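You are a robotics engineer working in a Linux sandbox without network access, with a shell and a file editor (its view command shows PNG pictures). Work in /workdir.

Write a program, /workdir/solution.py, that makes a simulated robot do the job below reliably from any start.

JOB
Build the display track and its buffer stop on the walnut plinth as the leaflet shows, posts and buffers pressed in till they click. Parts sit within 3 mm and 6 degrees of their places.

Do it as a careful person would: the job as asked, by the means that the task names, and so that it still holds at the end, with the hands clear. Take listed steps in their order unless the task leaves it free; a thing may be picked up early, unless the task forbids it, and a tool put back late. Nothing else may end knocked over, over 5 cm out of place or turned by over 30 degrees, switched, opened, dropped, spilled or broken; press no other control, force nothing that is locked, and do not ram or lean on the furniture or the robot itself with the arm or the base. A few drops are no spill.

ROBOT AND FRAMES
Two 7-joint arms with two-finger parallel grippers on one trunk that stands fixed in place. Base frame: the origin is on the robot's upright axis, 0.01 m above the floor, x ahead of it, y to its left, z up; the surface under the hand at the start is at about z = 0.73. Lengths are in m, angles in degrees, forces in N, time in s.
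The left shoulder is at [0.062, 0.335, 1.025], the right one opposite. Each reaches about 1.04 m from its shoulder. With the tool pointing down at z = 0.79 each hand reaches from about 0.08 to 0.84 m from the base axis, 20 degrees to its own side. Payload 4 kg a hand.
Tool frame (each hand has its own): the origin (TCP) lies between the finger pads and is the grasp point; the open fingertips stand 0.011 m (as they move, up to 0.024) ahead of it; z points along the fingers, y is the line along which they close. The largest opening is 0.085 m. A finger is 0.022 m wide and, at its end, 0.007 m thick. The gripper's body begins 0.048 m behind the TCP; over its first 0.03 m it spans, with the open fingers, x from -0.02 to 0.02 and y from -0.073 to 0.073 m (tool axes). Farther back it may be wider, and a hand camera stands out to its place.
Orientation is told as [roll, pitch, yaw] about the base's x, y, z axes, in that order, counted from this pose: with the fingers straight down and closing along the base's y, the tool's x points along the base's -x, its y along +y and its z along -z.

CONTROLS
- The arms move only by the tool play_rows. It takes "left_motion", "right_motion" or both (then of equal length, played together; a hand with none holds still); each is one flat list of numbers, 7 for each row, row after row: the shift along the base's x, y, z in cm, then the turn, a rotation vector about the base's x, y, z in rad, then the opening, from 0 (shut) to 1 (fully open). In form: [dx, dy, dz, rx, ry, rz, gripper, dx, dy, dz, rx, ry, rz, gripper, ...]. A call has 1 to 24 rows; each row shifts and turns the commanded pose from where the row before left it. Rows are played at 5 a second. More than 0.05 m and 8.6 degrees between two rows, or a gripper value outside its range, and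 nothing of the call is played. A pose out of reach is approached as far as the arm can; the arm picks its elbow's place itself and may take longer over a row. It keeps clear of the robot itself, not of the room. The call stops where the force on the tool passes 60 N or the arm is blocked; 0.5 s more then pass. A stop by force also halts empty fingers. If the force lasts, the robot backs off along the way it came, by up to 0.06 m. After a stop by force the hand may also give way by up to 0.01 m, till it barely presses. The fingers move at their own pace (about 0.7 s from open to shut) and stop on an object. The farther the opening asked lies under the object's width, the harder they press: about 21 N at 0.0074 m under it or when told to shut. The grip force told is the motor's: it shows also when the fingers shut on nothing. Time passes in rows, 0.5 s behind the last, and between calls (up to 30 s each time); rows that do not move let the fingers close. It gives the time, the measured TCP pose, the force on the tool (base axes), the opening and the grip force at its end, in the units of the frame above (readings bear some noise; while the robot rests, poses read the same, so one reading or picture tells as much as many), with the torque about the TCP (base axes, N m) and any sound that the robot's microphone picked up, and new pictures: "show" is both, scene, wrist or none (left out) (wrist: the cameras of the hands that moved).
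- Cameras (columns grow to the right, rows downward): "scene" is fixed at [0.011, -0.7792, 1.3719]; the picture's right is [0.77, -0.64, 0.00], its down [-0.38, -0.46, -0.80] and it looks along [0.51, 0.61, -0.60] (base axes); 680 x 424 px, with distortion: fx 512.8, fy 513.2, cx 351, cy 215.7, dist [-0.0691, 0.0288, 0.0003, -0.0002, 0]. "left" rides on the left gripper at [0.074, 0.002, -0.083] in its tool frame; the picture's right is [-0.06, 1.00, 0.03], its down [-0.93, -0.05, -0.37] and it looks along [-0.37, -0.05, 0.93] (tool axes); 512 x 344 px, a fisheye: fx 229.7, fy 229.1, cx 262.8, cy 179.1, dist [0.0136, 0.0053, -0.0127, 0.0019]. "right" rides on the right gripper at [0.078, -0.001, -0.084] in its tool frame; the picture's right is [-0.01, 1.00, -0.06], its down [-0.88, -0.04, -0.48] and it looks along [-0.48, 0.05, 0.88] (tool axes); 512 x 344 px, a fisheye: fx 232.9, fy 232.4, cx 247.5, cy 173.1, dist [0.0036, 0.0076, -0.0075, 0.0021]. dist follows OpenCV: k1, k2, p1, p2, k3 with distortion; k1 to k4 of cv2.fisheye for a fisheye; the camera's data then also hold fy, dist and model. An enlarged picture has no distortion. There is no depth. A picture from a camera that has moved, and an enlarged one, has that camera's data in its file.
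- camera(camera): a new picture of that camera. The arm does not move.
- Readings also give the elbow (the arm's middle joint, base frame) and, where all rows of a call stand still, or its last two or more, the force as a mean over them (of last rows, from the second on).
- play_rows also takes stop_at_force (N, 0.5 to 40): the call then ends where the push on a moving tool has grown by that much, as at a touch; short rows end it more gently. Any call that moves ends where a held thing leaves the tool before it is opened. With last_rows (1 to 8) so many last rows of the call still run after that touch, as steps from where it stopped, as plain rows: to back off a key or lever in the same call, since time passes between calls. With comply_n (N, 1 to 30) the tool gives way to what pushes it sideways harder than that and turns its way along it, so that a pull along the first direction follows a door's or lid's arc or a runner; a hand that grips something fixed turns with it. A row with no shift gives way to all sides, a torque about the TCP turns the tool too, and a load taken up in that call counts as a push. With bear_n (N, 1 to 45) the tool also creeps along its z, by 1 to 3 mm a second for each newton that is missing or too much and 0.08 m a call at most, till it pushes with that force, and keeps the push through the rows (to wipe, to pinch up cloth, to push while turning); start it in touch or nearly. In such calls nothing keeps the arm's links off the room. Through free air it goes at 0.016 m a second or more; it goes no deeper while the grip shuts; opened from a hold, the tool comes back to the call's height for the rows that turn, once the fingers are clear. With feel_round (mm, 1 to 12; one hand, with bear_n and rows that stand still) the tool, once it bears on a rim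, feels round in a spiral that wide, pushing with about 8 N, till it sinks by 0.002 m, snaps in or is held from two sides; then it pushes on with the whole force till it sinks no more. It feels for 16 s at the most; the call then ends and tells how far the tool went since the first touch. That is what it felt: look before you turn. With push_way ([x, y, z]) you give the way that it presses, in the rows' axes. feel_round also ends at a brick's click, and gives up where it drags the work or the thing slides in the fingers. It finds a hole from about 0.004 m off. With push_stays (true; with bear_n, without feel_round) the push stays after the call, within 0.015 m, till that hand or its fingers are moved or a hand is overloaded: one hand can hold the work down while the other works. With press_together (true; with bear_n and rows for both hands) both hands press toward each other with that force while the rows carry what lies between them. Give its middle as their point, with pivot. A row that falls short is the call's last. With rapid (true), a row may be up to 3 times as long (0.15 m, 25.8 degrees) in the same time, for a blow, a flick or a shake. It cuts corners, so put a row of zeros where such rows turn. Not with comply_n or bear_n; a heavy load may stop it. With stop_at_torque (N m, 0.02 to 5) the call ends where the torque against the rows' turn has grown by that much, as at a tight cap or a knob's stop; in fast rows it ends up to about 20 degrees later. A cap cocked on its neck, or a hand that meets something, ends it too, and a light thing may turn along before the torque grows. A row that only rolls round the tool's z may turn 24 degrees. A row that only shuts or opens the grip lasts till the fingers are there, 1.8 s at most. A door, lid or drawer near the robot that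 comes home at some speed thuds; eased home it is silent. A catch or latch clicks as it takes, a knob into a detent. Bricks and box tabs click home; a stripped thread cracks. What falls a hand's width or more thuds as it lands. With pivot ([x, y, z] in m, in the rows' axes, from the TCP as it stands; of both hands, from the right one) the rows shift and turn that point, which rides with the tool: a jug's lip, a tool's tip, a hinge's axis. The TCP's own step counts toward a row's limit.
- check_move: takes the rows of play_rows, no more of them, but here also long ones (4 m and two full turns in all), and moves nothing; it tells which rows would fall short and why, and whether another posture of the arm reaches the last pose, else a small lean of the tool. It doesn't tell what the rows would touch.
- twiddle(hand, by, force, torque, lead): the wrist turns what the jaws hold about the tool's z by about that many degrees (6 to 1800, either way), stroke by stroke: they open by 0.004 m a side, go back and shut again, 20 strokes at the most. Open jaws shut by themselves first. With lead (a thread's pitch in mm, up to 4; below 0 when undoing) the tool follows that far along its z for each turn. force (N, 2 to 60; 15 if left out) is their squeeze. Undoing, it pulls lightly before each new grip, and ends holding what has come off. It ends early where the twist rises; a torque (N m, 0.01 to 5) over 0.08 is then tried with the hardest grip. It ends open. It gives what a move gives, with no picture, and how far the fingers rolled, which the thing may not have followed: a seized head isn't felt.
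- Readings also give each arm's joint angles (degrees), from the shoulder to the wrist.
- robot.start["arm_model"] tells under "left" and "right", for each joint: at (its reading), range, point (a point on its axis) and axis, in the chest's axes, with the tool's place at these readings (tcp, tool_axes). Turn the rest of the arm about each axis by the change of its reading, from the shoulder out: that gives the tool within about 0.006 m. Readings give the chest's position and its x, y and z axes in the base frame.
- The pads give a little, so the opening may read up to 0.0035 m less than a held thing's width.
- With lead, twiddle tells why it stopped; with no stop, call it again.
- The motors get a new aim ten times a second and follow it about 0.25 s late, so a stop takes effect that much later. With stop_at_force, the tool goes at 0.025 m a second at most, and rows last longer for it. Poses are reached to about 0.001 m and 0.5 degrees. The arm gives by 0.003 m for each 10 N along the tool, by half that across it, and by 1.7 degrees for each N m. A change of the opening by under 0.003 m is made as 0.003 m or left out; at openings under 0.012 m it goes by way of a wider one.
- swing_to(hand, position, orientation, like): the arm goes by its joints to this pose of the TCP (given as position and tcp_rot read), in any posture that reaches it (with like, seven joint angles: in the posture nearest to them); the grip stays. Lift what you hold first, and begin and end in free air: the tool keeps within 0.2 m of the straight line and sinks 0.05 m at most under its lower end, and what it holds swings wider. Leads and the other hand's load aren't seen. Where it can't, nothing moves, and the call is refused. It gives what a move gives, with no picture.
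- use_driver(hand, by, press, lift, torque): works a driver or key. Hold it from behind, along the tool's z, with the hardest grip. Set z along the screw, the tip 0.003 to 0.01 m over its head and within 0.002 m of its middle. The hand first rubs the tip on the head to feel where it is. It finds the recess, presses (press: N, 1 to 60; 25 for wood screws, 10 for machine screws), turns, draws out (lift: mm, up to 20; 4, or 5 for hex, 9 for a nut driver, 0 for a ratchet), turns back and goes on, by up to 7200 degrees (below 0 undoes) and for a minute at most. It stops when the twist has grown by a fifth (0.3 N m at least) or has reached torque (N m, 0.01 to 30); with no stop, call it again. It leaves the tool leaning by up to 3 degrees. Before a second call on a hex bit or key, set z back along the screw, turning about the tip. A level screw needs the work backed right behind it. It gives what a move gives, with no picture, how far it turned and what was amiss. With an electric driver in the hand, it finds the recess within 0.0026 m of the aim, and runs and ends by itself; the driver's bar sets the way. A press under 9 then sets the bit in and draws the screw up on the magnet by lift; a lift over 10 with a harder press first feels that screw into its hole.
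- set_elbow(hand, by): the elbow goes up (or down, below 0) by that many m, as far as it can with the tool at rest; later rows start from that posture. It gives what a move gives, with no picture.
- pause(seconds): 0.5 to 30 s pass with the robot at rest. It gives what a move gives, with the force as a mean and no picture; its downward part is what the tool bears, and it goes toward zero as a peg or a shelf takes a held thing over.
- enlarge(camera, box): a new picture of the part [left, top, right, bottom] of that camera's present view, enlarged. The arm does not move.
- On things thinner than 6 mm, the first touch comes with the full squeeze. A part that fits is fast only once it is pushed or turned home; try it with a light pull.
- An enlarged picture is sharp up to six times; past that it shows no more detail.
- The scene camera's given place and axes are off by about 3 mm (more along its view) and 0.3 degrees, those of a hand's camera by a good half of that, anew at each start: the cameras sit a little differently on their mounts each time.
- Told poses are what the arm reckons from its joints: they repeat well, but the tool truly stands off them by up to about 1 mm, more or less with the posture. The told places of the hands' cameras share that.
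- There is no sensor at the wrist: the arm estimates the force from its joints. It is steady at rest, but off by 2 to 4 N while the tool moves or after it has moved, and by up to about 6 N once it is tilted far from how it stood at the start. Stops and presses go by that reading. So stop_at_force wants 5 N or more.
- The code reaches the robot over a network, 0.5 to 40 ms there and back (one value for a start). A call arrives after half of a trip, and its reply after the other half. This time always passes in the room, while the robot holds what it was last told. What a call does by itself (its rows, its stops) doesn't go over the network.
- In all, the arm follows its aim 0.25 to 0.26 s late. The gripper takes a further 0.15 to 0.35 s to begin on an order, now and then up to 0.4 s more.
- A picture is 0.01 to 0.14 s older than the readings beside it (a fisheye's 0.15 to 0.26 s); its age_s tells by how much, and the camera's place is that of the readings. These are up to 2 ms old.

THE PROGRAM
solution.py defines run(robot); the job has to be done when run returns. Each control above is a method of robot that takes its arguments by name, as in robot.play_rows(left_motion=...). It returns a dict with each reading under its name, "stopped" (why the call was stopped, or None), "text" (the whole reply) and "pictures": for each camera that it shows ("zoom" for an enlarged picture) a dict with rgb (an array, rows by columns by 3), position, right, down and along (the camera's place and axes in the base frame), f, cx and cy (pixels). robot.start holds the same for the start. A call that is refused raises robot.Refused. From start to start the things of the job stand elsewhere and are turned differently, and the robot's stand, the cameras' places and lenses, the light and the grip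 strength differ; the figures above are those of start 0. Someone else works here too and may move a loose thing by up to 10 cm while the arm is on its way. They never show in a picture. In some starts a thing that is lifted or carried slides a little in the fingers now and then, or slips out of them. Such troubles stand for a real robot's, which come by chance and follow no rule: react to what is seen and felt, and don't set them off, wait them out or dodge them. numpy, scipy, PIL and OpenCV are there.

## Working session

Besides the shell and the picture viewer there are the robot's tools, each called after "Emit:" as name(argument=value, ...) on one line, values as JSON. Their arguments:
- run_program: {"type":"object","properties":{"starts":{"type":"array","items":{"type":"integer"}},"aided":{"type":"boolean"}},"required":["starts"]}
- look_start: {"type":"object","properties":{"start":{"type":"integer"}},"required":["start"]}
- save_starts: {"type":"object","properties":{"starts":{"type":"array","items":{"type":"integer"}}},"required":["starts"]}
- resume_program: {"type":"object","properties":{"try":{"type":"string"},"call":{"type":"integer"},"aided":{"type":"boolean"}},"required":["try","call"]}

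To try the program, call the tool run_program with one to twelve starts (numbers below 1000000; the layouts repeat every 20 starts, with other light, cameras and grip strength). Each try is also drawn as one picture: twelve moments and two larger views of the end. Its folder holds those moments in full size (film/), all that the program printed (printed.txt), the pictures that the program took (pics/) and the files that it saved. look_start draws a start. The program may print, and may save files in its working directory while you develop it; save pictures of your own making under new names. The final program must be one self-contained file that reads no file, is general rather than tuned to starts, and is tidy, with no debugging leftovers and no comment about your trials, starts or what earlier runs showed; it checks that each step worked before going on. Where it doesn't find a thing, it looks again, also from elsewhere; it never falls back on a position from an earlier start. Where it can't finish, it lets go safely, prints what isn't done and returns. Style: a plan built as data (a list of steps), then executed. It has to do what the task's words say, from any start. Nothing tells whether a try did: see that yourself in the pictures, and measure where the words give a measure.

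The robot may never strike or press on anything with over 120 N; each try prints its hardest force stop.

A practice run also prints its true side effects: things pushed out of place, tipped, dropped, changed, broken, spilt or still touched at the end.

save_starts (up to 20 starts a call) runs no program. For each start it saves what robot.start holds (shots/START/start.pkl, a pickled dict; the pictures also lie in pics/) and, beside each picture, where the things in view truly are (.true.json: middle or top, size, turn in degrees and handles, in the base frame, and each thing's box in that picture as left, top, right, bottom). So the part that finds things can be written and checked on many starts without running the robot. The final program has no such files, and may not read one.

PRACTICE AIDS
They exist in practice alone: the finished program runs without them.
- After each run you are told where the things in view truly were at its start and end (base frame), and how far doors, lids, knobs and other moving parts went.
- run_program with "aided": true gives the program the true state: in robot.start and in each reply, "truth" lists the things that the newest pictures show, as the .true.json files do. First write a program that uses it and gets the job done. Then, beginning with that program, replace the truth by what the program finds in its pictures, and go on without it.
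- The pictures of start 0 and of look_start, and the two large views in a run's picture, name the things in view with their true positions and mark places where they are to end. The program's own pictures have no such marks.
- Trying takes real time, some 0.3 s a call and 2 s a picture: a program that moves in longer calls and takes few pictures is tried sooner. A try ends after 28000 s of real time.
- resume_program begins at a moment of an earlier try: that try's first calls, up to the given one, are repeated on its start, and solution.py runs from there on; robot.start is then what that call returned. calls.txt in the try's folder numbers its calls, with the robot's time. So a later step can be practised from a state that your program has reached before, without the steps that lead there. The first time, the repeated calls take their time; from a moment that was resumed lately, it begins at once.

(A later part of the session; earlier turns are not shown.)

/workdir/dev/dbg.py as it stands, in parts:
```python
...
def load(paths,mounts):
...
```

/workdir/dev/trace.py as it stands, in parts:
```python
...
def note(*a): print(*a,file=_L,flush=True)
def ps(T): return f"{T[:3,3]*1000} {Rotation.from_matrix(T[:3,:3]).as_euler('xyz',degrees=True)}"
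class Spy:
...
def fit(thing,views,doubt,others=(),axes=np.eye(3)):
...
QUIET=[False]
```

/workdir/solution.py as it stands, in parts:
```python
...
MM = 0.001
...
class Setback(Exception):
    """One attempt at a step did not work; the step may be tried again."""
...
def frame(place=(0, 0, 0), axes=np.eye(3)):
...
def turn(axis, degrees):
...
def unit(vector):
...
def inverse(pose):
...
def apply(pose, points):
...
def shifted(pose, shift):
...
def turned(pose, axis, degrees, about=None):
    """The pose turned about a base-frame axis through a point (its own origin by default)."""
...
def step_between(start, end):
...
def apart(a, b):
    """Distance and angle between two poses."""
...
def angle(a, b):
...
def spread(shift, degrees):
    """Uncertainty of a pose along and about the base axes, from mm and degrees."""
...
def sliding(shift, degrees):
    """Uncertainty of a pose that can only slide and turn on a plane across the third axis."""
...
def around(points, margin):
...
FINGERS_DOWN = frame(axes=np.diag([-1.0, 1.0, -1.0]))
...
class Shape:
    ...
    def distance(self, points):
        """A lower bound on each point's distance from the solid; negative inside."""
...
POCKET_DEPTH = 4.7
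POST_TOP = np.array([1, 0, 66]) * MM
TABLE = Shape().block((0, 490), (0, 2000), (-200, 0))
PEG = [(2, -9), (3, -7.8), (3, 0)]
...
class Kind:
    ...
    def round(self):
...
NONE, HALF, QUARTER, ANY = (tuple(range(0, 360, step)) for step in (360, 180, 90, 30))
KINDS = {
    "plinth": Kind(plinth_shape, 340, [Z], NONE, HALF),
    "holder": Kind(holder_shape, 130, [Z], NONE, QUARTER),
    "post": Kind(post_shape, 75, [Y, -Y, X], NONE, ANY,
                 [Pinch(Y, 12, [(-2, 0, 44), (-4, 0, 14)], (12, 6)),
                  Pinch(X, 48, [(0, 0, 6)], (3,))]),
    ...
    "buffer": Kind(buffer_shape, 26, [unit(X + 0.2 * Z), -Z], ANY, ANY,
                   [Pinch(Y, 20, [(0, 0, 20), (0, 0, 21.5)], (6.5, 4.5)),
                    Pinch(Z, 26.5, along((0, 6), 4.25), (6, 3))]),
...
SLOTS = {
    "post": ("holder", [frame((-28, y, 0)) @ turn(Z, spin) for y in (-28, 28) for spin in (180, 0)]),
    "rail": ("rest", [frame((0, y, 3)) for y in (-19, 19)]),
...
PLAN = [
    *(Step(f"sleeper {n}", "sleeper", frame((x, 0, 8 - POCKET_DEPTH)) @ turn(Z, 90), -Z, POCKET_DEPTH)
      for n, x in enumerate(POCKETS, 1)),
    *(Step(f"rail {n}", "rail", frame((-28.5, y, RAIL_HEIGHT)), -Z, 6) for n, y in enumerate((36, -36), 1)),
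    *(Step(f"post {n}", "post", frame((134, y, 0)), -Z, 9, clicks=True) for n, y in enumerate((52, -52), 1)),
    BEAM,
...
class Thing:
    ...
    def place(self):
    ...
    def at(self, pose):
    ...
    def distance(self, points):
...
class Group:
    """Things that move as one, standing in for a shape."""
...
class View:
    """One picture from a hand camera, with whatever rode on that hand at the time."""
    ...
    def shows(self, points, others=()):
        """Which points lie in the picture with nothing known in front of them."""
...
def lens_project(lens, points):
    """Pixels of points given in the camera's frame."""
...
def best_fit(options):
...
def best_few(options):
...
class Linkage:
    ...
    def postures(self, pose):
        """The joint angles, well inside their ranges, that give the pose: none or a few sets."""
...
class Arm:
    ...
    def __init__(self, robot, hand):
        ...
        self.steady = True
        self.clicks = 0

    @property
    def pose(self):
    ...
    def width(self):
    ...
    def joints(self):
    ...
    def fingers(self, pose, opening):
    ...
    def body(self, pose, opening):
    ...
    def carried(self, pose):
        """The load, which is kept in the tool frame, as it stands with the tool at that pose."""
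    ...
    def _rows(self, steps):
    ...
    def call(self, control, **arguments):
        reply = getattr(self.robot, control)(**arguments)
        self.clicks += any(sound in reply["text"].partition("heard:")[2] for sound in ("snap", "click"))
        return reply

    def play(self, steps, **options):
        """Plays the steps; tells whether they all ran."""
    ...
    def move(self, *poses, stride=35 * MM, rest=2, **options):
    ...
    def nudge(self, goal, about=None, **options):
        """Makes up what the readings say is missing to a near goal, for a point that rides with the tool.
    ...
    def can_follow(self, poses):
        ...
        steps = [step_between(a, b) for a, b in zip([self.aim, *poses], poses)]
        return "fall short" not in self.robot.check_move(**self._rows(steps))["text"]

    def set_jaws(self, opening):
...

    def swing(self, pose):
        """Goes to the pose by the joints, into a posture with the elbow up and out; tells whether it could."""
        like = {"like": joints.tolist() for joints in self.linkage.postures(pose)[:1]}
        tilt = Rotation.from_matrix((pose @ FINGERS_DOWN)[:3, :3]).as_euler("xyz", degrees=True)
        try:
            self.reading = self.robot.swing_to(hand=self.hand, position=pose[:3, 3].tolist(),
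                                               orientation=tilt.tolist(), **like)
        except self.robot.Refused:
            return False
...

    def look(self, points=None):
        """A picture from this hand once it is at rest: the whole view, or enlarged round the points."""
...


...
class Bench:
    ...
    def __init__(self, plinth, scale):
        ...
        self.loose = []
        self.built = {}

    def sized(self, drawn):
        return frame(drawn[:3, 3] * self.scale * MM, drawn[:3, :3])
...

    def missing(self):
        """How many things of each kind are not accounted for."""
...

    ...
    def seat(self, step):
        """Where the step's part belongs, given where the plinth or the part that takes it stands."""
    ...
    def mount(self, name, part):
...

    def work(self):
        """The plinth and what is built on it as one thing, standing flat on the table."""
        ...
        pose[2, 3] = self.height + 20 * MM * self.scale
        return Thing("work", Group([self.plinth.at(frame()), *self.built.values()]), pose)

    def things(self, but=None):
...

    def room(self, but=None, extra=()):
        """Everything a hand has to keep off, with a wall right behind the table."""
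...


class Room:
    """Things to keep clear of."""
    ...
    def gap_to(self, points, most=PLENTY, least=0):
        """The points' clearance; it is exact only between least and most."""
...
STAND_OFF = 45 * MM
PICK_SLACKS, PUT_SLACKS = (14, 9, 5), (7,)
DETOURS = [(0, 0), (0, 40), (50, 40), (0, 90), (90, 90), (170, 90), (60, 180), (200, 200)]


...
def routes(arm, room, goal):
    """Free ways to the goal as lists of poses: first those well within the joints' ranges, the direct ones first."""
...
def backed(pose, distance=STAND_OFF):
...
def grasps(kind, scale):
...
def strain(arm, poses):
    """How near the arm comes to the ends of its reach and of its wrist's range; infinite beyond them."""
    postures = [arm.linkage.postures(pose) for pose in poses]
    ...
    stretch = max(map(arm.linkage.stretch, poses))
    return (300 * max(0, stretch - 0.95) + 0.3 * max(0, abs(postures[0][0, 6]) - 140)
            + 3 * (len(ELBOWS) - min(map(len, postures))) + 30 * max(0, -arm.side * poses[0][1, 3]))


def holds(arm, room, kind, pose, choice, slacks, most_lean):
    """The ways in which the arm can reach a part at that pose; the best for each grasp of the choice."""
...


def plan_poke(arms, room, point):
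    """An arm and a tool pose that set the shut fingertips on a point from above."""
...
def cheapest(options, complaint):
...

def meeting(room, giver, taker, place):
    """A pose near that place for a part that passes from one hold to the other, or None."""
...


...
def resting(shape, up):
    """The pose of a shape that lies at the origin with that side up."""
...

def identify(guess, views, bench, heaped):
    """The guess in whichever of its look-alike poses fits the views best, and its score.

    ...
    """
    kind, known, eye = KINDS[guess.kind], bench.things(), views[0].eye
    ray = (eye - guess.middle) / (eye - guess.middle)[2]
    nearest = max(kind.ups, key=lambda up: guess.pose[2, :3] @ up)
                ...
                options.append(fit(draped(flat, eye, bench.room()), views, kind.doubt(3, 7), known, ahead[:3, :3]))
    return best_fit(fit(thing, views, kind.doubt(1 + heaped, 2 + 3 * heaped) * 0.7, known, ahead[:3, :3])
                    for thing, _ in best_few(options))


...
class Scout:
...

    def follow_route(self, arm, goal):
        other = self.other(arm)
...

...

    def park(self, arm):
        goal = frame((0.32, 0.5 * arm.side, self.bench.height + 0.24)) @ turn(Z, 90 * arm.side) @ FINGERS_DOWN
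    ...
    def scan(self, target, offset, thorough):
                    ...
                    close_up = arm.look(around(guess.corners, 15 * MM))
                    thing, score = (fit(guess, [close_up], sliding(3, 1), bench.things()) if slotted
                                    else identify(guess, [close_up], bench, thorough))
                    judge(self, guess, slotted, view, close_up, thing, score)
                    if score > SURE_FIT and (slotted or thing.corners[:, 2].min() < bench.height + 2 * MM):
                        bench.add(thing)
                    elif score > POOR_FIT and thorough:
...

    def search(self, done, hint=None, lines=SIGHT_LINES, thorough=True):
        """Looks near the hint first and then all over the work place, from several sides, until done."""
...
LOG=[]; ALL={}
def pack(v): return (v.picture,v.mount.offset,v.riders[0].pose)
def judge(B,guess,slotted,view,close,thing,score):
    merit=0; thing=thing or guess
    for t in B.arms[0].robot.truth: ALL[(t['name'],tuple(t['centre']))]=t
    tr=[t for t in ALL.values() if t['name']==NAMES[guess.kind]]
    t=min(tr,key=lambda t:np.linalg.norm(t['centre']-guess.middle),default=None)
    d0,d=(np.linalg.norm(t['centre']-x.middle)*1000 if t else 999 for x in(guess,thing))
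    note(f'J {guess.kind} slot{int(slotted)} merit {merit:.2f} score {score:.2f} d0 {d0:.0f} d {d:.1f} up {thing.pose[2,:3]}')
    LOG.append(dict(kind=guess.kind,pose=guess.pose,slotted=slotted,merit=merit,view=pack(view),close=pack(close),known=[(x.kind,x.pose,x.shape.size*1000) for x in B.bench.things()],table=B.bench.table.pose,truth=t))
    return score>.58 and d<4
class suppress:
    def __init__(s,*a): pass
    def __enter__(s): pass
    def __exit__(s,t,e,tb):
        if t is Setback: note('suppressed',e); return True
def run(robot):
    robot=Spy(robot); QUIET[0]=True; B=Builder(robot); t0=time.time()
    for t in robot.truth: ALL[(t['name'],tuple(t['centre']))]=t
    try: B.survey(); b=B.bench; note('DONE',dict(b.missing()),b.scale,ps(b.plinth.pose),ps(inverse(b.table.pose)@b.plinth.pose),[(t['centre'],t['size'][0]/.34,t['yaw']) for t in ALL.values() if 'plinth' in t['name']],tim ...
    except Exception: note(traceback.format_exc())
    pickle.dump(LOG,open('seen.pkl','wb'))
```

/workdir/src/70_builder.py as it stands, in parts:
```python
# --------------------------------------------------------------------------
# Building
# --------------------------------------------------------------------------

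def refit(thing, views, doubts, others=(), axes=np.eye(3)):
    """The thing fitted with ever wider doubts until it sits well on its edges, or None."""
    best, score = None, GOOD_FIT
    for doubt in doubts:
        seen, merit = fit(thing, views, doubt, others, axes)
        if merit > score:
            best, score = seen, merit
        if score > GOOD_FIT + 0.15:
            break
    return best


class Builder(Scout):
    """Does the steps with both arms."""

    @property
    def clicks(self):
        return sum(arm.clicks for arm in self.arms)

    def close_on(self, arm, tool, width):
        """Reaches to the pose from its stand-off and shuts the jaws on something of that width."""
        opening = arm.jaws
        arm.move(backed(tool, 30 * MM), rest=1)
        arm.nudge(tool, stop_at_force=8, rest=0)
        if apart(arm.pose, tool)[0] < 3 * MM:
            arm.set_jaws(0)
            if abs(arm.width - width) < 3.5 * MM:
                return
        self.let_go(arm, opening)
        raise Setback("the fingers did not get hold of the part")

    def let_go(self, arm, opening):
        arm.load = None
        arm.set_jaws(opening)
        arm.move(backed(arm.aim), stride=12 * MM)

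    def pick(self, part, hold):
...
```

View /tmp/m.png

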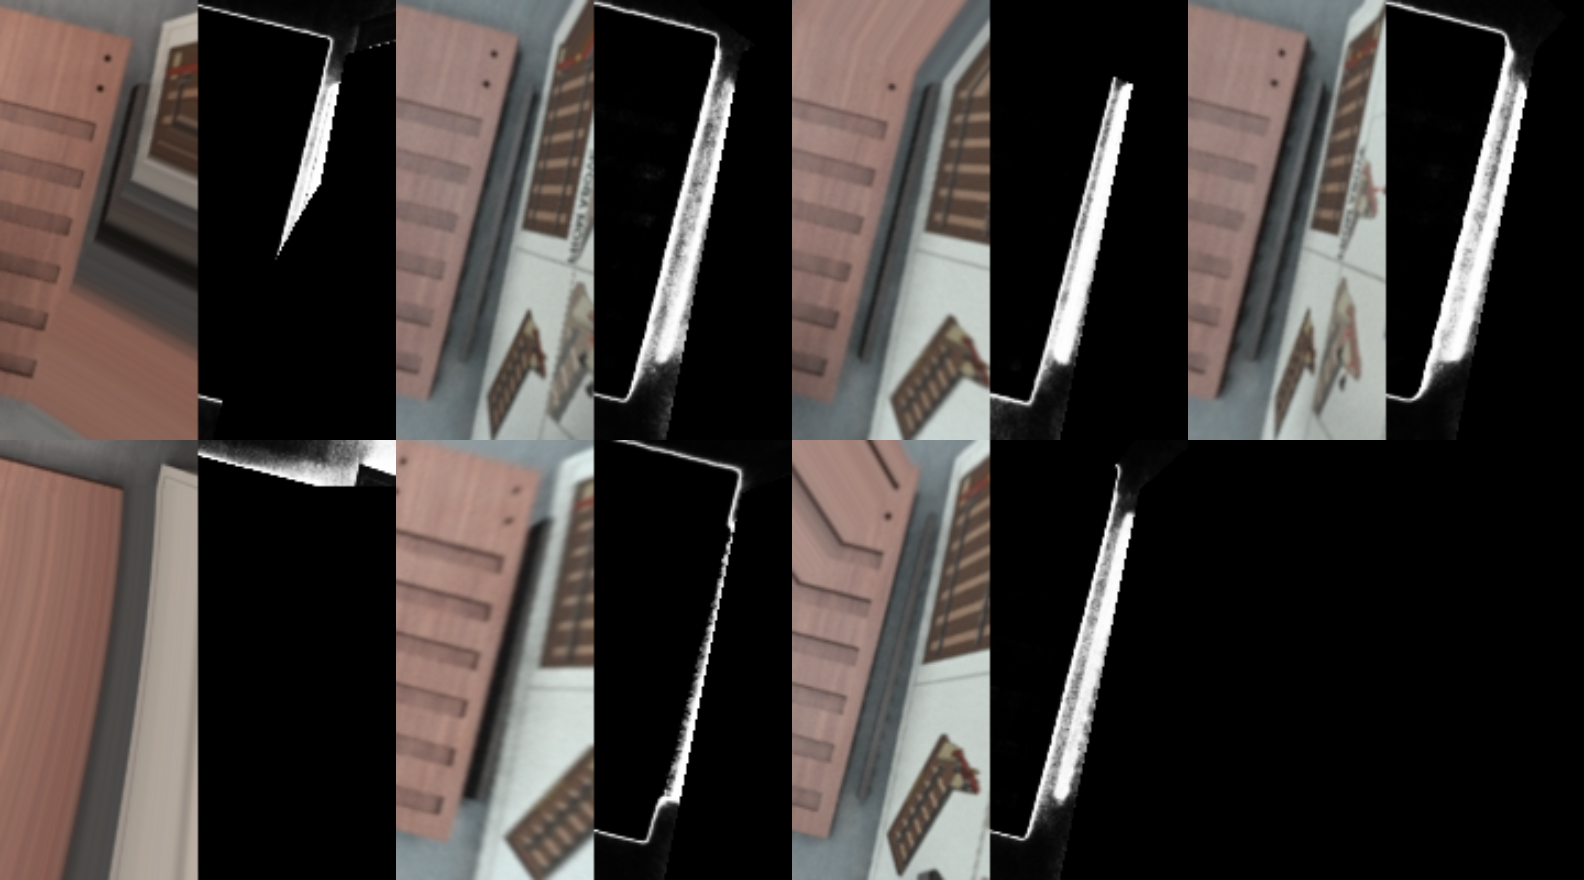

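```bash
cd /workdir && python3 - <<'E'
import re
def sub(f,a,b,n=1):
    s=open(f).read(); assert s.count(a)>=1,(f,a); open(f,'w').write(s.replace(a,b) if n==0 else s.replace(a,b,n))
open('dev/ed.py','w').write('''def sub(f,a,b):
    import glob
    f,=glob.glob(f'/workdir/src/{f}*'); s=open(f).read(); assert s.count(a)==1,(f,s.count(a),a); open(f,'w').write(s.replace(a,b))
def between(f,a,b,new):
    import glob
    f,=glob.glob(f'/workdir/src/{f}*'); s=open(f).read(); assert s.count(a)==1,(f,s.count(a),a); i=s.index(a); j=s.index(b,i+1) if b else len(s); open(f,'w').write(s[:i]+new+s[j:])
''')
exec(open('dev/ed.py').read())
# search
sub('60','''    return best_fit(fit(thing, views, kind.doubt(1 + heaped, 2 + 3 * heaped) * 0.7, known, ahead[:3, :3])
                    for thing, _ in best_few(options))
''','''    options = [fit(thing, views, kind.doubt(1 + heaped, 2 + 3 * heaped) * 0.7, known, ahead[:3, :3])
               for thing, _ in best_few(map(exposed, options))]
    return best_fit(map(exposed, options))
''')
sub('60','''    kind, known, eye = KINDS[guess.kind], bench.things(), views[0].eye
''','''    def exposed(option):
        """A fit counts for less where most of the thing would be out of sight."""
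        thing, score = option
        core = apply(thing.pose, thing.shape.core())
        return thing, score * min(1, 0.3 + max(view.shows(core, known).mean() for view in views))

    kind, known, eye = KINDS[guess.kind], bench.things(), views[0].eye
''')
sub('15','''[frame((-28, y, 0)) @ turn(Z, spin) for y in (-28, 28) for spin in (180, 0)]''','''[frame((-28, y, 0)) for y in (-28, 28)]''')
sub('15','''(0, 0, 21.5)], (6.5, 4.5)),''','''(0, 0, 21.5), (0, 0, 14.5)], (6.5, 4.5, 2)),''')
# arm
sub('30','''        self.clicks = 0
''','''        self.clicks = 0
        self.snags = []
''')
sub('30','''        reply = getattr(self.robot, control)(**arguments)
''','''        try:
            reply = getattr(self.robot, control)(**arguments)
        except self.robot.Refused as refusal:
            raise Setback(f"{control} was refused: {refusal}") from refusal
''')
sub('30','self.robot.check_move(**self._rows(steps))','self.call("check_move", **self._rows(steps))')
between('30','    def swing(','    def look(','''    def swing(self, pose):
        """Goes to the pose by the joints, into a posture with the elbow up and out."""
        like = {"like": joints.tolist() for joints in self.linkage.postures(pose)[:1]}
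        tilt = Rotation.from_matrix((pose @ FINGERS_DOWN)[:3, :3]).as_euler("xyz", degrees=True)
        self.reading = self.call("swing_to", hand=self.hand, position=pose[:3, 3].tolist(), orientation=tilt.tolist(), **like)
        self.aim, self.steady = self.pose if self.reading["stopped"] else pose, False

''')
between('30','    def look(',None,'''    def pixels(self, points):
        return lens_project(self.lens, apply(inverse(self.pose @ self.camera @ self.mount.offset), points))

    def look(self, points=None):
        """A picture from this hand once it is at rest: the whole view, or enlarged round the points."""
        if not self.steady:
            self.play([np.zeros(6)] * 2)
        if points is None:
            picture = self.call("camera", camera=self.hand)["pictures"][self.hand]
        else:
            pixels, size = self.pixels(points), np.array(self.lens["rgb"].shape[1::-1])
            low, high = pixels.min(axis=0), pixels.max(axis=0)
            pad = np.maximum(8, (np.array([88, 40]) - (high - low)) / 2)
            rim = np.array([0.13 * size[0], 0])
            box = np.r_[np.clip(low - pad, rim, size - rim - 40), np.clip(high + pad, rim + 40, size - rim)]
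            picture = self.call("enlarge", camera=self.hand, box=[int(edge) for edge in box])["pictures"]["zoom"]
        return View(picture, self.mount, [self.fingers(self.pose, self.width)])


''')
# bench
sub('40','''        self.built = {}
''','''        self.built = {}
        self.last_seen = {}
''')
sub('40','''    def missing(self):''','''    def lose(self, part):
        """Notes that a part is no longer where it was thought to be, but probably near there."""
        self.loose = [other for other in self.loose if other is not part]
        self.last_seen[part.kind] = np.r_[part.middle[:2], self.height]

    def missing(self):''')
sub('40','''    def work(self):''','''    def misfit(self, step):
        """How far the step's part stands short of its seat, and how far its worst corner is off besides."""
        part, way = self.part(step.name), self.way(step)
        gaps = part.at(self.seat(step)).corners - part.corners
        short = np.mean(gaps @ way) * step.clicks
        return short, np.linalg.norm(gaps - short * way, axis=1).max()

    def work(self):''')
sub('40','''    def room(self, but=None, extra=()):''','''    def spot(self, depth, aside):
        """The place on the table that far from its front and that far to the left of the plinth's middle."""
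        middle = apply(inverse(self.table.pose), self.plinth.place)[1]
        return apply(self.table.pose, np.array([depth, middle + aside, 0]))

    def free_spots(self, part):
        """A few places with room for the part, well away from the table's edges; the best first."""
        spots = np.array([self.spot(x, y) for x in np.arange(0.08, 0.36, 0.02) for y in np.arange(-0.36, 0.35, 0.02)])
        gaps = [thing.distance(spots + 5 * MM * Z) for thing in self.things(but=part)]
        gaps = np.min(gaps + [-self.table.distance(spots - 0.1 * Z)], axis=0) - KINDS[part.kind].length * MM / 2
        merits = np.minimum(gaps, 45 * MM) - 0.15 * np.linalg.norm(spots[:, :2] - (0.45, 0), axis=1)
        chosen = []
        for spot in spots[np.argsort(-merits)]:
            if all(np.linalg.norm(spot - other) > 0.12 for other in chosen):
                chosen.append(spot)
        return chosen[:4]

    def room(self, but=None, extra=()):''')
# planner
sub('50','''    """How near the arm comes to the ends of its reach and of its wrist's range; infinite beyond them."""''',
'''    """How near the arm comes to poses that failed it and to the ends of its ranges; infinite beyond those."""''')
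sub('50','''    return (300 * max(0, stretch - 0.95) + 0.3''','''    snags = sum(np.all(np.less(apart(poses[0], snag), (60 * MM, 12))) for snag in arm.snags)
    return (40 * snags + 300 * max(0, stretch - 0.95) + 0.3''')
between('50','def meeting(',None,'''def fit_together(giver, taker):
    """Whether two holds leave each other room on one part."""
    first, second = giver.grasp.tool, taker.grasp.tool
    if not 55 < angle(first[:3, 2], second[:3, 2]) < 130 or apart(first, second)[0] < 40 * MM:
        return False
    giving = Room(giver.arm.body(first, giver.grasp.width + 12 * MM))
    return all(giving.gap_to(apply(piece.pose, piece.shape.skin(10 * MM))) > 10 * MM for back in (0, 20 * MM, STAND_OFF)
               for piece in taker.arm.body(backed(second, back), taker.grasp.width + 16 * MM))


def meeting(room, part, giver, taker, place):
    """A pose at that place for a part that passes from one hold to the other, or None."""
    first, second = giver.grasp.tool[:3, 2], taker.grasp.tool[:3, 2]
    left, up = unit(second - first) * giver.arm.side, -unit(first + second)
    level = frame(axes=np.array([np.cross(left, up), left, up])) @ frame(-part.at(frame()).middle)
    options = []
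    for yaw, pitch in itertools.product((0, -20, 20, -40, 40), (0, -25, 25)):
        pose = frame(place) @ turn(Z, yaw) @ turn(Y, pitch) @ level
        tools = [(hold.arm, pose @ hold.grasp.tool) for hold in (giver, taker)]
        cost = 0.2 * (abs(yaw) + abs(pitch)) + sum(strain(arm, [tool, backed(tool)]) for arm, tool in tools)
        if cost < 35 and all(room.gap(arm, tool, 40 * MM, part.at(inverse(tool) @ pose)) > 12 * MM for arm, tool in tools):
            options.append((cost, pose))
    return min(options, key=lambda option: option[0])[1] if options else None


@dataclass
class Transfer:
    """A part is picked with one hold and put with another, or with the same.

    It is handed over at the meeting pose, if there is one. It goes to its seat,
    or first to a stopover on the table, where it can be taken anew.
    """
    part: Thing
    pick: Hold
    put: Hold
    meeting: np.ndarray = None
    stopover: np.ndarray = None

    def __lt__(self, other):
        return self.pick.cost + self.put.cost < other.pick.cost + other.put.cost


class TransferPlanner:
    """Finds how one of some like parts can get to a seat, where one of the putters sets it in."""

    def __init__(self, bench, arms, putters, parts, seat, most_lean):
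        self.bench, self.arms, self.parts = bench, arms, parts
        self.holds = partial(holds, kind=parts[0].kind, most_lean=most_lean)
        self.every = grasps(parts[0].kind, bench.scale)
        self.room = bench.room(but=parts[0] if len(parts) == 1 else None)
        self.puts = {arm: self.holds(arm, self.room, seat, self.every, PUT_SLACKS) for arm in putters}

    def picks(self, arm, choice):
        return [(part, pick) for part in self.parts for pick in
                self.holds(arm, self.bench.room(but=part), part.pose, choice, PICK_SLACKS).values()]

    def best(self):
        direct = [Transfer(part, pick, puts[pick.grasp]) for arm, puts in self.puts.items()
                  for part, pick in self.picks(arm, puts)]
        if direct:
            return min(direct)
        picks = [option for arm in self.arms for option in self.picks(arm, self.every)]
        return self.handed_over(picks) or self.by_stopover(picks)

    def handed_over(self, picks):
        pairs = sorted(Transfer(part, pick, put) for part, pick in picks for arm, puts in self.puts.items()
                       if arm is not pick.arm for put in puts.values())
        pairs = list(itertools.islice((pair for pair in pairs[:5000] if fit_together(pair.pick, pair.put)), 12))
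        spots = [*self.bench.free_spots(self.parts[0])[:2], self.bench.spot(0.14, -self.bench.plinth.place[1])]
        for height, pair, spot in itertools.product((0.075, 0.1, 0.15), pairs, spots):
            pair.meeting = meeting(self.room, pair.part, pair.pick, pair.put, spot + height * Z)
            if pair.meeting is not None:
                return pair
        return None

    def by_stopover(self, picks):
        """Sets a part down where it can go straight on to its seat or, failing that, where it lies free."""
        if not picks:
            return None
        part = min(picks, key=lambda option: option[1].cost)[0]
        picks = {arm: {pick.grasp: pick for other, pick in picks if other is part and pick.arm is arm} for arm in self.arms}
        room, fallback = self.bench.room(but=part), None
        for spot, up, yaw in itertools.product(self.bench.free_spots(part), KINDS[part.kind].ups, range(0, 360, 45)):
            pose = frame(spot + MM * Z) @ turn(Z, yaw) @ resting(part.shape, up)
            if room.gap_to(apply(pose, part.shape.skin(4 * MM)) + 4 * MM * Z) < 4 * MM:
                continue
            transfers = [Transfer(part, picks[arm][grasp], put, stopover=pose) for arm in self.arms
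                         for grasp, put in self.holds(arm, room, pose, picks[arm], PICK_SLACKS[:1]).items()]
            if transfers and any(self.holds(arm, room, pose, puts, PICK_SLACKS[:1]) for arm, puts in self.puts.items()):
                return min(transfers)
            fallback = fallback or min(transfers, default=None)
        return fallback


def plan_drag(bench, part):
    """The level shift that brings a hemmed-in part farthest into the open."""
    room, skin = Room(bench.things(but=part)), apply(part.pose, part.shape.skin(4 * MM))
    waist = np.column_stack([skin[:, :2], np.full(len(skin), part.middle[2])])
    options = []
    for yaw in range(0, 360, 20):
        for shift in np.outer(np.arange(5, 50, 5) * MM, turn(Z, yaw)[:3, 0]):
            if room.gap_to(skin + shift + 2 * MM * Z, 0, -2 * MM) < -2 * MM:
                break
            brink = max(0, bench.table.distance(part.middle + shift - 0.1 * Z) + 60 * MM)
            away = np.linalg.norm((part.middle + shift)[:2] - (0.45, 0))
            options.append((brink + 0.1 * away - room.gap_to(waist + shift) - 0.15 * np.linalg.norm(shift), shift))
    return cheapest(options, f"the {part.kind} is wedged")[0]


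''')
sub('50','def holds(arm, room, kind, pose, choice, slacks, most_lean):','def holds(arm, room, pose, choice, slacks, kind, most_lean):')
sub('50','''PICK_SLACKS, PUT_SLACKS = (14, 9, 5), (7,)
''','''PICK_SLACKS, PUT_SLACKS = (14, 9, 5), (7,)
EASY_LEAN, STEEP_LEAN = 47, 70
''')
# scout
between('65','    def follow_route(','    def park(','''    def room_for(self, arm):
        other = self.other(arm)
        return self.bench.room(extra=other.body(other.pose, other.width) + other.carried(other.pose))

    def follow_route(self, arm, goal):
        arm.aim = shifted(arm.aim, arm.pose[:3, 3] - arm.aim[:3, 3])
        poses = next(filter(arm.can_follow, itertools.islice(routes(arm, self.room_for(arm), goal), 12)), None)
        return poses is not None and arm.move(*poses) and np.all(np.less(apart(arm.pose, goal), (5 * MM, 2.5)))

    def travel(self, arm, goal):
        """Brings the tool to the goal; where no route does, the arm takes a new posture high up first."""
        if self.follow_route(arm, goal):
            return
        note("NO ROUTE", arm.hand, ps(arm.pose), ps(goal))
        high = frame((0.4, 0.3 * arm.side, self.bench.height + 0.26))
        waits = [frame(high[:3, 3], arm.aim[:3, :3]), *(high @ turn(Z, yaw * arm.side) @ FINGERS_DOWN for yaw in (0, 150))]
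        if any(self.follow_route(arm, wait) for wait in waits):
            arm.swing(waits[-1])
            if self.follow_route(arm, goal):
                return
        arm.snags.append(goal)
        raise Setback(f"the {arm.hand} hand has no free way")

''')
sub('65','''                    thing, score = (fit(guess, [close_up], sliding(3, 1), bench.things()) if slotted
                                    else identify(guess, [close_up], bench, thorough))
                    judge(self, guess, slotted, view, close_up, thing, score)
                    if score > SURE_FIT and (slotted or thing.corners[:, 2].min() < bench.height + 2 * MM):
''','''                    thing, score = (in_slot(guess, close_up, bench) if slotted
                                    else identify(guess, [close_up], bench, thorough))
                    judge(self, guess, slotted, view, close_up, thing, score)
                    if score > GOOD_FIT and slotted or score > SURE_FIT and thing.corners[:, 2].min() < bench.height + 2 * MM:
''')
sub('60','''def identify(''','''def in_slot(guess, view, bench):
    """The guess in its stand, whichever way round fits the view better, and its score."""
    return best_fit(fit(guess.at(guess.pose @ turn(Z, spin)), [view], sliding(3, 1), bench.things()) for spin in HALF)


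def identify(''')
between('65','    def search(',None,'''    def search(self, done, spots=None, lines=SIGHT_LINES, thorough=True):
        """Looks at the spots, or else all over the work place, from one side after another until done."""
        spots = spots or [self.bench.spot(*spot) for spot in SEARCH_SPOTS]
        views = []
        for line, spot in itertools.product(lines, spots):
            if not done():
                with suppress(Setback):
                    views.append(self.scan(spot, self.bench.table.pose[:3, :3] @ line, thorough))
        return views

    def survey(self):
        """Finds the plinth and what lies round it."""
        for overview in OVERVIEWS:
            with suppress(Setback):
                views = self.get_bearings(*overview)
                views += self.search(lambda: not self.bench.missing(), lines=SIGHT_LINES[:2], thorough=False)
                self.bench.fixtures["leaflet"] = find_leaflet(views, self.bench.table, [self.bench.plinth])
                return
        raise Setback("the plinth was not found")

    def find_parts(self, kind):
        """The loose parts of a kind. A lost one is sought where it was last seen; everywhere, if no other is left."""
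        bench = self.bench

        def parts():
            return [part for part in bench.loose if part.kind == kind]

        if bench.missing()[kind] and kind in bench.last_seen:
            self.search(lambda: not bench.missing()[kind], [bench.last_seen[kind]], SIGHT_LINES[:3])
        if not parts():
            self.search(parts, lines=SIGHT_LINES[:1])
        if not parts():
            bench.loose, bench.fixtures = [], {"leaflet": bench.fixtures["leaflet"]}
            self.search(lambda: not bench.missing())
        if not parts():
            raise Setback(f"no {kind} was found")
        return parts()

    def find_work(self):
        """Finds the plinth again, with all that is built on it."""
        bench = self.bench
        for line in SIGHT_LINES[:3]:
            arm, work = self.go_look(bench.plinth.place, line), bench.work()
            options = [fit(work, [arm.look(around(work.corners, 20 * MM))], sliding(6, 2), bench.loose)]
            if options[0][1] < SURE_FIT:
                chart = Chart(arm.look(), bench.table, [*bench.fixtures.values(), *bench.loose])
                for guess, _ in chart.candidates("plinth", bench.plinth.shape, 3):
                    view = arm.look(around(guess.corners, 30 * MM))
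                    options += [fit(work.at(guess.pose @ turn(Z, spin)), [view], sliding(10, 3), bench.loose) for spin in HALF]
            work, score = best_fit(options)
            if score > SURE_FIT:
                bench.plinth.pose = work.pose
                return
        raise Setback("the plinth was not found")


''')
open('src/70_builder.py','w').write('''# --------------------------------------------------------------------------
# Handling parts
# --------------------------------------------------------------------------

def refit(thing, views, doubts, others=(), axes=np.eye(3)):
    """The thing, expected about there, fitted with ever wider doubts until it sits well on its edges; or None."""
    best, bar = None, POOR_FIT + 0.04
    for doubt in doubts:
        seen, score = fit(thing, views, doubt, others, axes)
        if score > bar:
            best, bar = seen, score
        if bar > SURE_FIT + 0.08:
            break
        bar += 0.05
    return best


class Handler(Scout):
    """Picks parts up, passes them from hand to hand and sets them down."""

    def close_on(self, arm, tool, width):
        """Reaches to the pose from its stand-off and shuts the jaws on something of that width."""
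        opening = arm.jaws
        arm.move(backed(tool, 30 * MM), rest=1)
        arm.nudge(tool, stop_at_force=8, rest=0)
        if apart(arm.pose, tool)[0] < 3 * MM:
            arm.set_jaws(0)
            if abs(arm.width - width) < 3.5 * MM:
                return
        arm.snags.append(tool)
        self.let_go(arm, opening)
        raise Setback("the fingers did not get hold of the part")

    def let_go(self, arm, opening):
        arm.load = None
        arm.set_jaws(opening)
        arm.move(backed(arm.aim), stride=12 * MM)

    def pick(self, part, hold):
        """Lifts the part; tells whether it did, or only found it shifted."""
        arm = hold.arm
        self.park(self.other(arm))
        arm.set_jaws(hold.opening)
        self.travel(arm, backed(hold.tool(part.pose)))
        view = arm.look(around(part.corners, 8 * MM))
        seen = refit(part, [view], [spread(np.array([2, 2, 1]), 1.5), spread(5, 6)], self.bench.things(but=part))
        if seen is None:
            self.bench.lose(part)
            return False
        shift, degrees = apart(part.pose, seen.pose)
        part.pose = seen.pose
        if shift > 4 * MM or degrees > 6:
            return False
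        self.close_on(arm, hold.tool(part.pose), hold.grasp.width)
        self.bench.loose.remove(part)
        arm.load = part.at(inverse(arm.pose) @ part.pose @ hold.spin)
        arm.move(shifted(arm.aim, 12 * MM * Z), shifted(arm.aim, STAND_OFF * Z), stride=10 * MM, rest=0)
        return True

    def see_load(self, arm, view=None):
        """Measures how the load sits between the pads."""
        view = view or arm.look(around(arm.carried(arm.pose)[0].corners, 8 * MM))
        pose, doubt = arm.pose, spread if KINDS[arm.load.kind].round else sliding
        part = refit(arm.carried(pose)[0], [view], [doubt(1, 2), doubt(4, 5), doubt(6, 15)], axes=pose[:3, [2, 0, 1]])
        if part is None:
            arm.play([np.zeros(6)])
            raise Setback(f"the {arm.load.kind} sits askew in the fingers")
        arm.load = part.at(inverse(pose) @ part.pose)

    def hand_over(self, transfer):
        giver, taker, grasp = transfer.pick.arm, transfer.put.arm, transfer.put.grasp
        taker.set_jaws(grasp.width + 16 * MM)
        self.travel(giver, transfer.meeting @ inverse(giver.load.pose))
        self.travel(taker, backed(transfer.meeting @ grasp.tool))
        self.see_load(giver)
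        part = giver.carried(giver.pose)[0]
        part = refit(part, [taker.look(part.corners)], [spread(1.5, 1.5)], giver.body(giver.pose, giver.width)) or part
        self.close_on(taker, part.pose @ grasp.tool, grasp.width)
        taker.load = part.at(inverse(taker.pose) @ part.pose)
        self.let_go(giver, giver.width + 12 * MM)
        self.park(giver)

    def set_down(self, arm, pose):
        """Lowers the load to about that pose, until it touches the table, and lets go."""
        tool = pose @ inverse(arm.load.pose)
        self.travel(arm, shifted(tool, STAND_OFF * Z))
        arm.nudge(shifted(tool, -6 * MM * Z), stride=3 * MM, stop_at_force=6, rest=0)
        self.bench.lose(arm.carried(arm.pose)[0])
        self.let_go(arm, arm.width + 14 * MM)

    def unload(self, arm):
        """Sets the load down at a free spot, whichever way up it is held."""
        part, room, options = arm.carried(arm.pose)[0], self.bench.room(), []
        for (rank, spot), yaw in itertools.product(enumerate(self.bench.free_spots(part)), range(-150, 181, 30)):
            shift = spot - np.r_[part.middle[:2], part.corners[:, 2].min()]
            tool = shifted(turned(arm.pose, Z, yaw, part.middle), shift)
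            if room.gap(arm, shifted(tool, 8 * MM * Z), arm.width + 14 * MM, arm.load) > 2 * MM:
                options.append((20 * rank + 0.1 * abs(yaw) + strain(arm, [tool, backed(tool)]), tool @ arm.load.pose))
        self.park(self.other(arm))
        self.set_down(arm, *cheapest(options, f"there is no room for the {part.kind}"))

    def poke(self, arms, point):
        """Brings the shut fingertips of one of the arms to just above a point; gives that arm."""
        arm, tool = plan_poke(arms, self.bench.room() if arms[1:] else self.room_for(arms[0]), point)
        if arms[1:]:
            self.park(self.other(arm))
        arm.set_jaws(0)
        self.travel(arm, shifted(tool, 25 * MM * Z))
        arm.nudge(shifted(tool, 4 * MM * Z), rest=1)
        return arm

    def drag(self, part):
        """Slides a part that the jaws cannot get round into the open, with the fingertips on its top."""
        shift = plan_drag(self.bench, part)
        skin = apply(part.pose, part.shape.skin(2 * MM))
        top = skin[np.argmax(skin[:, 2] - 0.5 * np.linalg.norm((skin - part.middle - 4 * MM * unit(shift))[:, :2], axis=1))]
        arm = self.poke(self.arms, top)
        arm.move(shifted(arm.aim, -10 * MM * Z), stride=1.5 * MM, stop_at_force=5, rest=0)
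        arm.move(shifted(arm.aim, -1.5 * MM * Z), shifted(arm.aim, shift - 1.5 * MM * Z), stride=4 * MM, stop_at_force=18)
        arm.move(shifted(arm.aim, STAND_OFF * Z))
        self.bench.lose(part)

    def fetch(self, kind, seat, putters):
        """Gets a part into one of the putters' hands, held so that it can go into the seat; gives that hold."""
        bench = self.bench
        for _ in range(6):
            parts = self.find_parts(kind)
            strays = [part for part in parts if bench.plinth.distance(part.corners - 15 * MM * Z).min() < 0]
            parts = strays[:1] or parts
            transfer = (TransferPlanner(bench, self.arms, putters, parts, seat, EASY_LEAN).best()
                        or TransferPlanner(bench, self.arms, putters, parts, seat, STEEP_LEAN).best())
            plan_note(transfer, parts, seat)
            if transfer is None:
                self.drag(parts[0])
            elif self.pick(transfer.part, transfer.pick):
                if transfer.meeting is not None:
                    self.hand_over(transfer)
                if transfer.stopover is None:
                    return transfer.put
                self.see_load(transfer.put.arm)
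                self.set_down(transfer.put.arm, transfer.stopover @ transfer.put.spin)
        raise Setback(f"no {kind} could be taken the right way")

    def free_hands(self):
        """Brings both hands up and empties them."""
        for arm in self.arms:
            with suppress(Setback):
                arm.play([np.zeros(6)])
            if arm.dropped:
                self.bench.lose(arm.dropped)
                arm.dropped = None
                arm.set_jaws(arm.width + 12 * MM)
            if self.room_for(arm).gap(arm, arm.pose, arm.width, arm.load) < 15 * MM:
                arm.move(shifted(arm.aim, STAND_OFF * Z), stride=10 * MM)
        for arm in self.arms:
            if arm.load:
                self.unload(arm)


# --------------------------------------------------------------------------
# Building
# --------------------------------------------------------------------------

TRIES = 6
TOLERANCE = 2.3 * MM


class Builder(Handler):
    """Does the leaflet's steps."""

    def clicked(self):
        return any(arm.clicks for arm in self.arms)

    def watch(self, arm, step):
        """Measures the load, if any, and the work round the step's seat in one picture."""
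        bench = self.bench
        seated = Thing(step.kind, bench.shapes[step.kind], bench.seat(step))
        corners = np.vstack([thing.corners for thing in (seated, *arm.carried(arm.pose))])
        view = arm.look(np.vstack([around(corners, 12 * MM), around(seated.place, (42 if step.into else 65) * MM)]))
        if arm.load:
            self.see_load(arm, view)
        screens = bench.loose + (arm.carried(arm.pose) or [seated])
        work = refit(bench.work(but=step.name), [view], [sliding(2, 0.7), sliding(6, 2)], screens)
        if work is None:
            raise Setback("the plinth is no longer where it was")
        bench.plinth.pose = work.pose
        if step.into:
            name = step.into.name
            screens += [bench.part(other) for other in bench.built if other != name]
            bench.mount(name, refit(bench.part(name), [view], [spread(0.7, 0.7)], screens) or bench.part(name))
        return view

    def brace(self, arm):
        """Holds the plinth down by its first sleeper, so that it cannot slide."""
        self.poke([arm], apply(self.bench.part(PLAN[0].name).pose, SLEEPER_TOP * self.bench.scale))
        arm.move(shifted(arm.aim, -12 * MM * Z), stride=3 * MM)

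    def wiggle(self, arm, way, radius, roundness):
        """Bears lightly along the way and spirals across it, so that the load finds its seat."""
        sideways = self.bench.plinth.pose[:3, 1]
        base, centre = shifted(arm.aim, 2 * MM * way), arm.carried(arm.pose)[0].place
        poses = []
        for share in np.linspace(0, 1, 23):
            offset = np.cos(17 * share) * sideways + roundness * np.sin(17 * share) * np.cross(way, sideways)
            twist = 0.4 * roundness * radius / MM * np.sin(10 * share)
            poses.append(shifted(turned(base, way, twist, centre), radius * np.sqrt(share) * offset))
        arm.move(*poses, base, rest=0)

    def insert(self, step, hold):
        """Brings the load into its seat and lets go; a part that clicks goes in far enough to stay by itself."""
        arm, bench = hold.arm, self.bench
        depth = step.depth * MM * bench.scale
        enough = depth - 2 * MM if step.clicks else 1.5 * MM
        firm = float(np.clip(0.45 * arm.grip, 10, 20))

        def goal(short):
            return shifted(bench.seat(step) @ hold.spin @ inverse(arm.load.pose), -short * bench.way(step))

        def advance(short, **options):
            arm.nudge(goal(short), bench.seat(step)[:3, 3] - short * bench.way(step), **options)
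            note("lined", short * 1000, step_between(goal(0) @ arm.load.pose, arm.pose @ arm.load.pose) * 1000)

        def missing():
            return step_between(arm.pose, goal(0))[:3] @ bench.way(step)

        def push(force):
            arm.move(shifted(arm.aim, (missing() + 2 * MM + force * 0.3 * MM) * bench.way(step)),
                     stride=2 * MM, stop_at_force=force, rest=0)
            note("missing", missing() * 1000)

        def enter():
            arm.move(goal(depth + 7 * MM), stride=10 * MM)
            self.watch(arm, step)
            for gap in (4, 2):
                advance(depth + gap * MM, rest=1)
            for radius in (0, 1.3 * MM, 2.4 * MM):
                if radius:
                    self.wiggle(arm, bench.way(step), radius, roundness=missing() > depth / 2)
                push(7)
                if step.clicks and not self.clicked():
                    push(firm)
                if missing() < enough or self.clicked():
                    return True
            arm.move(shifted(arm.aim, (missing() - depth - 3 * MM) * bench.way(step)), stride=5 * MM, rest=0)
            return False

        self.travel(arm, shifted(goal(depth + 7 * MM), 18 * MM * Z))
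        if step.way is X:
            self.brace(self.other(arm))
        self.watch(arm, step)
        for hand in self.arms:
            hand.clicks = 0
        if not any(enter() for _ in range(4)):
            raise Setback(f"the {step.kind} does not go into its seat")
        bench.mount(step.name, arm.load.at(arm.pose @ arm.load.pose @ inverse(hold.spin)))
        self.let_go(arm, hold.opening)
        if step.way is X:
            self.let_go(self.other(arm), 0)

    def press(self, step, force):
        """Presses a post home with the shut fingertips."""
        arm = self.poke(self.arms, apply(self.bench.part(step.name).pose, POST_TOP * self.bench.scale))
        arm.move(shifted(arm.aim, -28 * MM * Z), stride=2 * MM, stop_at_force=force, rest=0)
        arm.move(shifted(arm.aim, 30 * MM * Z))

    def squeeze(self, step, braced):
        """Presses a buffer home by shutting the jaws on its head and the back of the beam.

        With the plinth braced, the hand pushes as well.
        """
        bench, arm = self.bench, self.putters(step)[0]
        endwise = [grasp for grasp in grasps(step.kind, bench.scale) if abs(grasp.tool[2, 1]) > 0.9]
        options = holds(arm, bench.room(), bench.seat(step), endwise, (24,), step.kind, EASY_LEAN).values()
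        hold, = cheapest([(hold.cost, hold) for hold in options], "no hand can reach the buffer")
        arm.set_jaws(hold.opening)
        self.travel(arm, backed(hold.tool(bench.seat(step))))
        if braced:
            self.brace(self.other(arm))
        self.watch(arm, step)
        tool = shifted(hold.tool(bench.seat(step)), 2 * MM * bench.way(step))
        arm.move(backed(tool, 25 * MM), rest=1)
        if arm.nudge(tool, stop_at_force=8, rest=0):
            arm.set_jaws(0)
            if braced and not self.clicked():
                arm.move(shifted(arm.aim, 6 * MM * bench.way(step)), stride=MM, stop_at_force=25, rest=0)
        self.let_go(arm, hold.opening)
        if braced:
            self.let_go(self.other(arm), 0)

    def putters(self, step):
        """The arms that may set the part in. A level push leaves only the one on the buffer stop's side."""
        return [arm for arm in self.arms if step.way is not X or arm.side * self.bench.plinth.pose[1, 0] > 0]

    def check(self, step):
        """Looks at the step's part, from more sides if in doubt. One that is not in its seat counts as loose again."""
        bench, views = self.bench, []
        arm = min(self.arms, key=lambda arm: apart(arm.pose, bench.seat(step))[0])
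        near = apart(arm.pose, bench.seat(step))[0] < 0.16 and KINDS[step.kind].length < 200
        expected = bench.built[step.name]
        for line in [None] * bool(near) + list(SIGHT_LINES[[4, 0]]):
            if line is not None:
                arm = self.go_look(bench.seat(step)[:3, 3], 0.85 * line)
            views.append(self.watch(arm, step))
            others = [bench.plinth, *bench.loose, *(bench.part(name) for name in bench.built if name != step.name)]
            part = refit(expected.at(bench.plinth.pose @ expected.pose), views, [spread(1.5, 1.5), spread(4, 4)], others)
            if part:
                bench.mount(step.name, part)
                short, off = bench.misfit(step)
                note("seen", step.name, ps(inverse(bench.seat(step)) @ part.pose), f"short {short * 1000:.1f} off {off * 1000:.1f}")
                if off < TOLERANCE + short / 3:
                    return
        bench.lose(bench.part(step.name))
        del bench.built[step.name]
        bench.loose += [part] if part else []
        raise Setback(f"the {step.kind} is not in its seat")

    def attempt(self, step):
        bench = self.bench
        if step.name not in bench.built:
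            self.insert(step, self.fetch(step.kind, bench.seat(step), self.putters(step)))
        self.check(step)
        for hard in (False, True):
            if step.clicks and not self.clicked():
                if step.way is X:
                    self.squeeze(step, braced=hard)
                else:
                    self.press(step, force=40 if hard else 25)
                if self.clicked():
                    bench.mount(step.name, bench.part(step.name).at(bench.seat(step)))
                self.check(step)
        if not self.clicked() and bench.misfit(step)[0] > 0.8 * MM:
            raise Setback(f"the {step.kind} has not clicked home")

    def complete(self, step):
        """Works at a step until it is seen to be done."""
        for retry in range(TRIES):
            try:
                if retry:
                    self.free_hands()
                    self.find_work()
                return self.attempt(step)
            except Setback as setback:
                print(f"{step.name}: {setback}")
        raise Setback(f"{step.name} failed {TRIES} times")

    def retire(self):
        """Lets go of everything safely and takes both hands away from the work."""
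        if self.bench:
            with suppress(Setback):
                self.free_hands()
            for arm in self.arms:
                with suppress(Setback):
                    self.park(arm)


def run(robot):
    builder, to_do = Builder(robot), list(PLAN)
    try:
        builder.survey()
        while to_do:
            builder.complete(to_do[0])
            del to_do[0]
    except Setback as setback:
        print(f"Stopped: {setback}. Not done: {', '.join(step.name for step in to_do)}.")
    builder.retire()
''')
sub('40','''    def work(self):''','''    def work(self, but=None):''')
sub('40','''        return Thing("work", Group([self.plinth.at(frame()), *self.built.values()]), pose)''','''        parts = [part for name, part in self.built.items() if name != but]
        return Thing("work", Group([self.plinth.at(frame()), *parts]), pose)''')
sub('10','''POST_TOP = np.array([1, 0, 66]) * MM
''','''POST_TOP, SLEEPER_TOP = np.array([(1, 0, 66), (0, 0, 8)]) * MM
''')
open('dev/e6.py','w').write('''

LOG=[]
def pack(v): return (v.picture,v.mount.offset,v.riders[0].pose)
def judge(B,guess,slotted,view,close,thing,score):
    thing=thing or guess
    if score>.3: note(f'J {guess.kind} slot{int(slotted)} score {score:.2f} at {thing.middle*1000} up {thing.pose[2,:3]} n{len(LOG)}')
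    if B.bench.built or B.bench.last_seen or score>.33: LOG.append(dict(kind=guess.kind,pose=guess.pose,slotted=slotted,view=pack(view),close=pack(close),known=[(x.kind,x.pose,x.shape.size*1000) for x in B.bench.things()],table=B.bench.table.pose))
def plan_note(t,parts,seat):
    if t is None: return note('PLAN none',[ps(p.pose) for p in parts])
    lean=lambda T:round(angle(T[:3,2],-Z))
    note(f'PLAN {t.part.kind} at {t.part.middle*1000} up {t.part.pose[2,:3]} {t.pick.arm.hand} lean {lean(t.pick.tool(t.part.pose))} c{t.pick.cost:.0f} -> {t.put.arm.hand} lean {lean(t.put.tool(seat if t.stopover is None else t.stopover))} c{t.put.cost:.0f}','' if t.meeting is None else f'MEET {t.meeting[:3,3]*1000}','' if t.stopover is None else f'STOP {ps(t.stopover)}')
class suppress:
    def __init__(s,*a): pass
    def __enter__(s): pass
    def __exit__(s,t,e,tb):
        if t is Setback: note('suppressed',e); return True
import builtins
def print(*a): note('PRINT',*a); builtins.print(*a)
def quietly(f):
    def g(*a,**k):
        old=QUIET[0]; QUIET[0]=True
        try: return f(*a,**k)
        finally: QUIET[0]=old
    return g
Scout.scan=quietly(Scout.scan); Scout.survey=quietly(Scout.survey)
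STATES=[]
def state(B,tag):
    b=B.bench; P=lambda t:(t.kind,t.pose.copy(),t.shape.size*1000)
    STATES.append(dict(tag=tag,call=_N[0],plinth=P(b.plinth),height=b.height,upright=b.upright,table=b.table.pose,fixtures=[P(t) for t in b.fixtures.values()],loose=[P(t) for t in b.loose],built={n:P(t) for n,t in b.built.items()},last=dict(b.last_seen),
        arms=[dict(offset=a.mount.offset,aim=a.aim,jaws=a.jaws,snags=list(a.snags),reading={k:v for k,v in a.reading.items() if k!='pictures'}) for a in B.arms]))
    pickle.dump((START[0],STATES),open('states.pkl','wb'))
_attempt=Builder.attempt
def attempt(B,step):
    note(f'STEP {step.name} call {_N[0]} state {len(STATES)} cpu {time.process_time():.0f} missing {dict(B.bench.missing())}'); state(B,step.name); CUR[0]=step
    return _attempt(B,step)
Builder.attempt=attempt
_find=Scout.find_parts
def find_parts(B,kind):
    n=_N[0]; r=_find(B,kind)
    if _N[0]!=n: note('FOUND state',len(STATES)); state(B,CUR[0].name)
    return r
Scout.find_parts=find_parts
START=[None]; CUR=[None]
_run=run
def run(robot):
    START[0]=robot.start
    try: _run(Spy(robot))
    except Exception: print(traceback.format_exc())
    pickle.dump(LOG,open('seen.pkl','wb'))
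''')
open('mk.sh','w').write('#!/bin/sh\ncd /workdir; cat src/*.py dev/trace.py dev/e6.py "$@" > solution.py; python3 -c "import solution"\n')
E
chmod +x mk.sh; ./mk.sh
```

```text
(no output)
```

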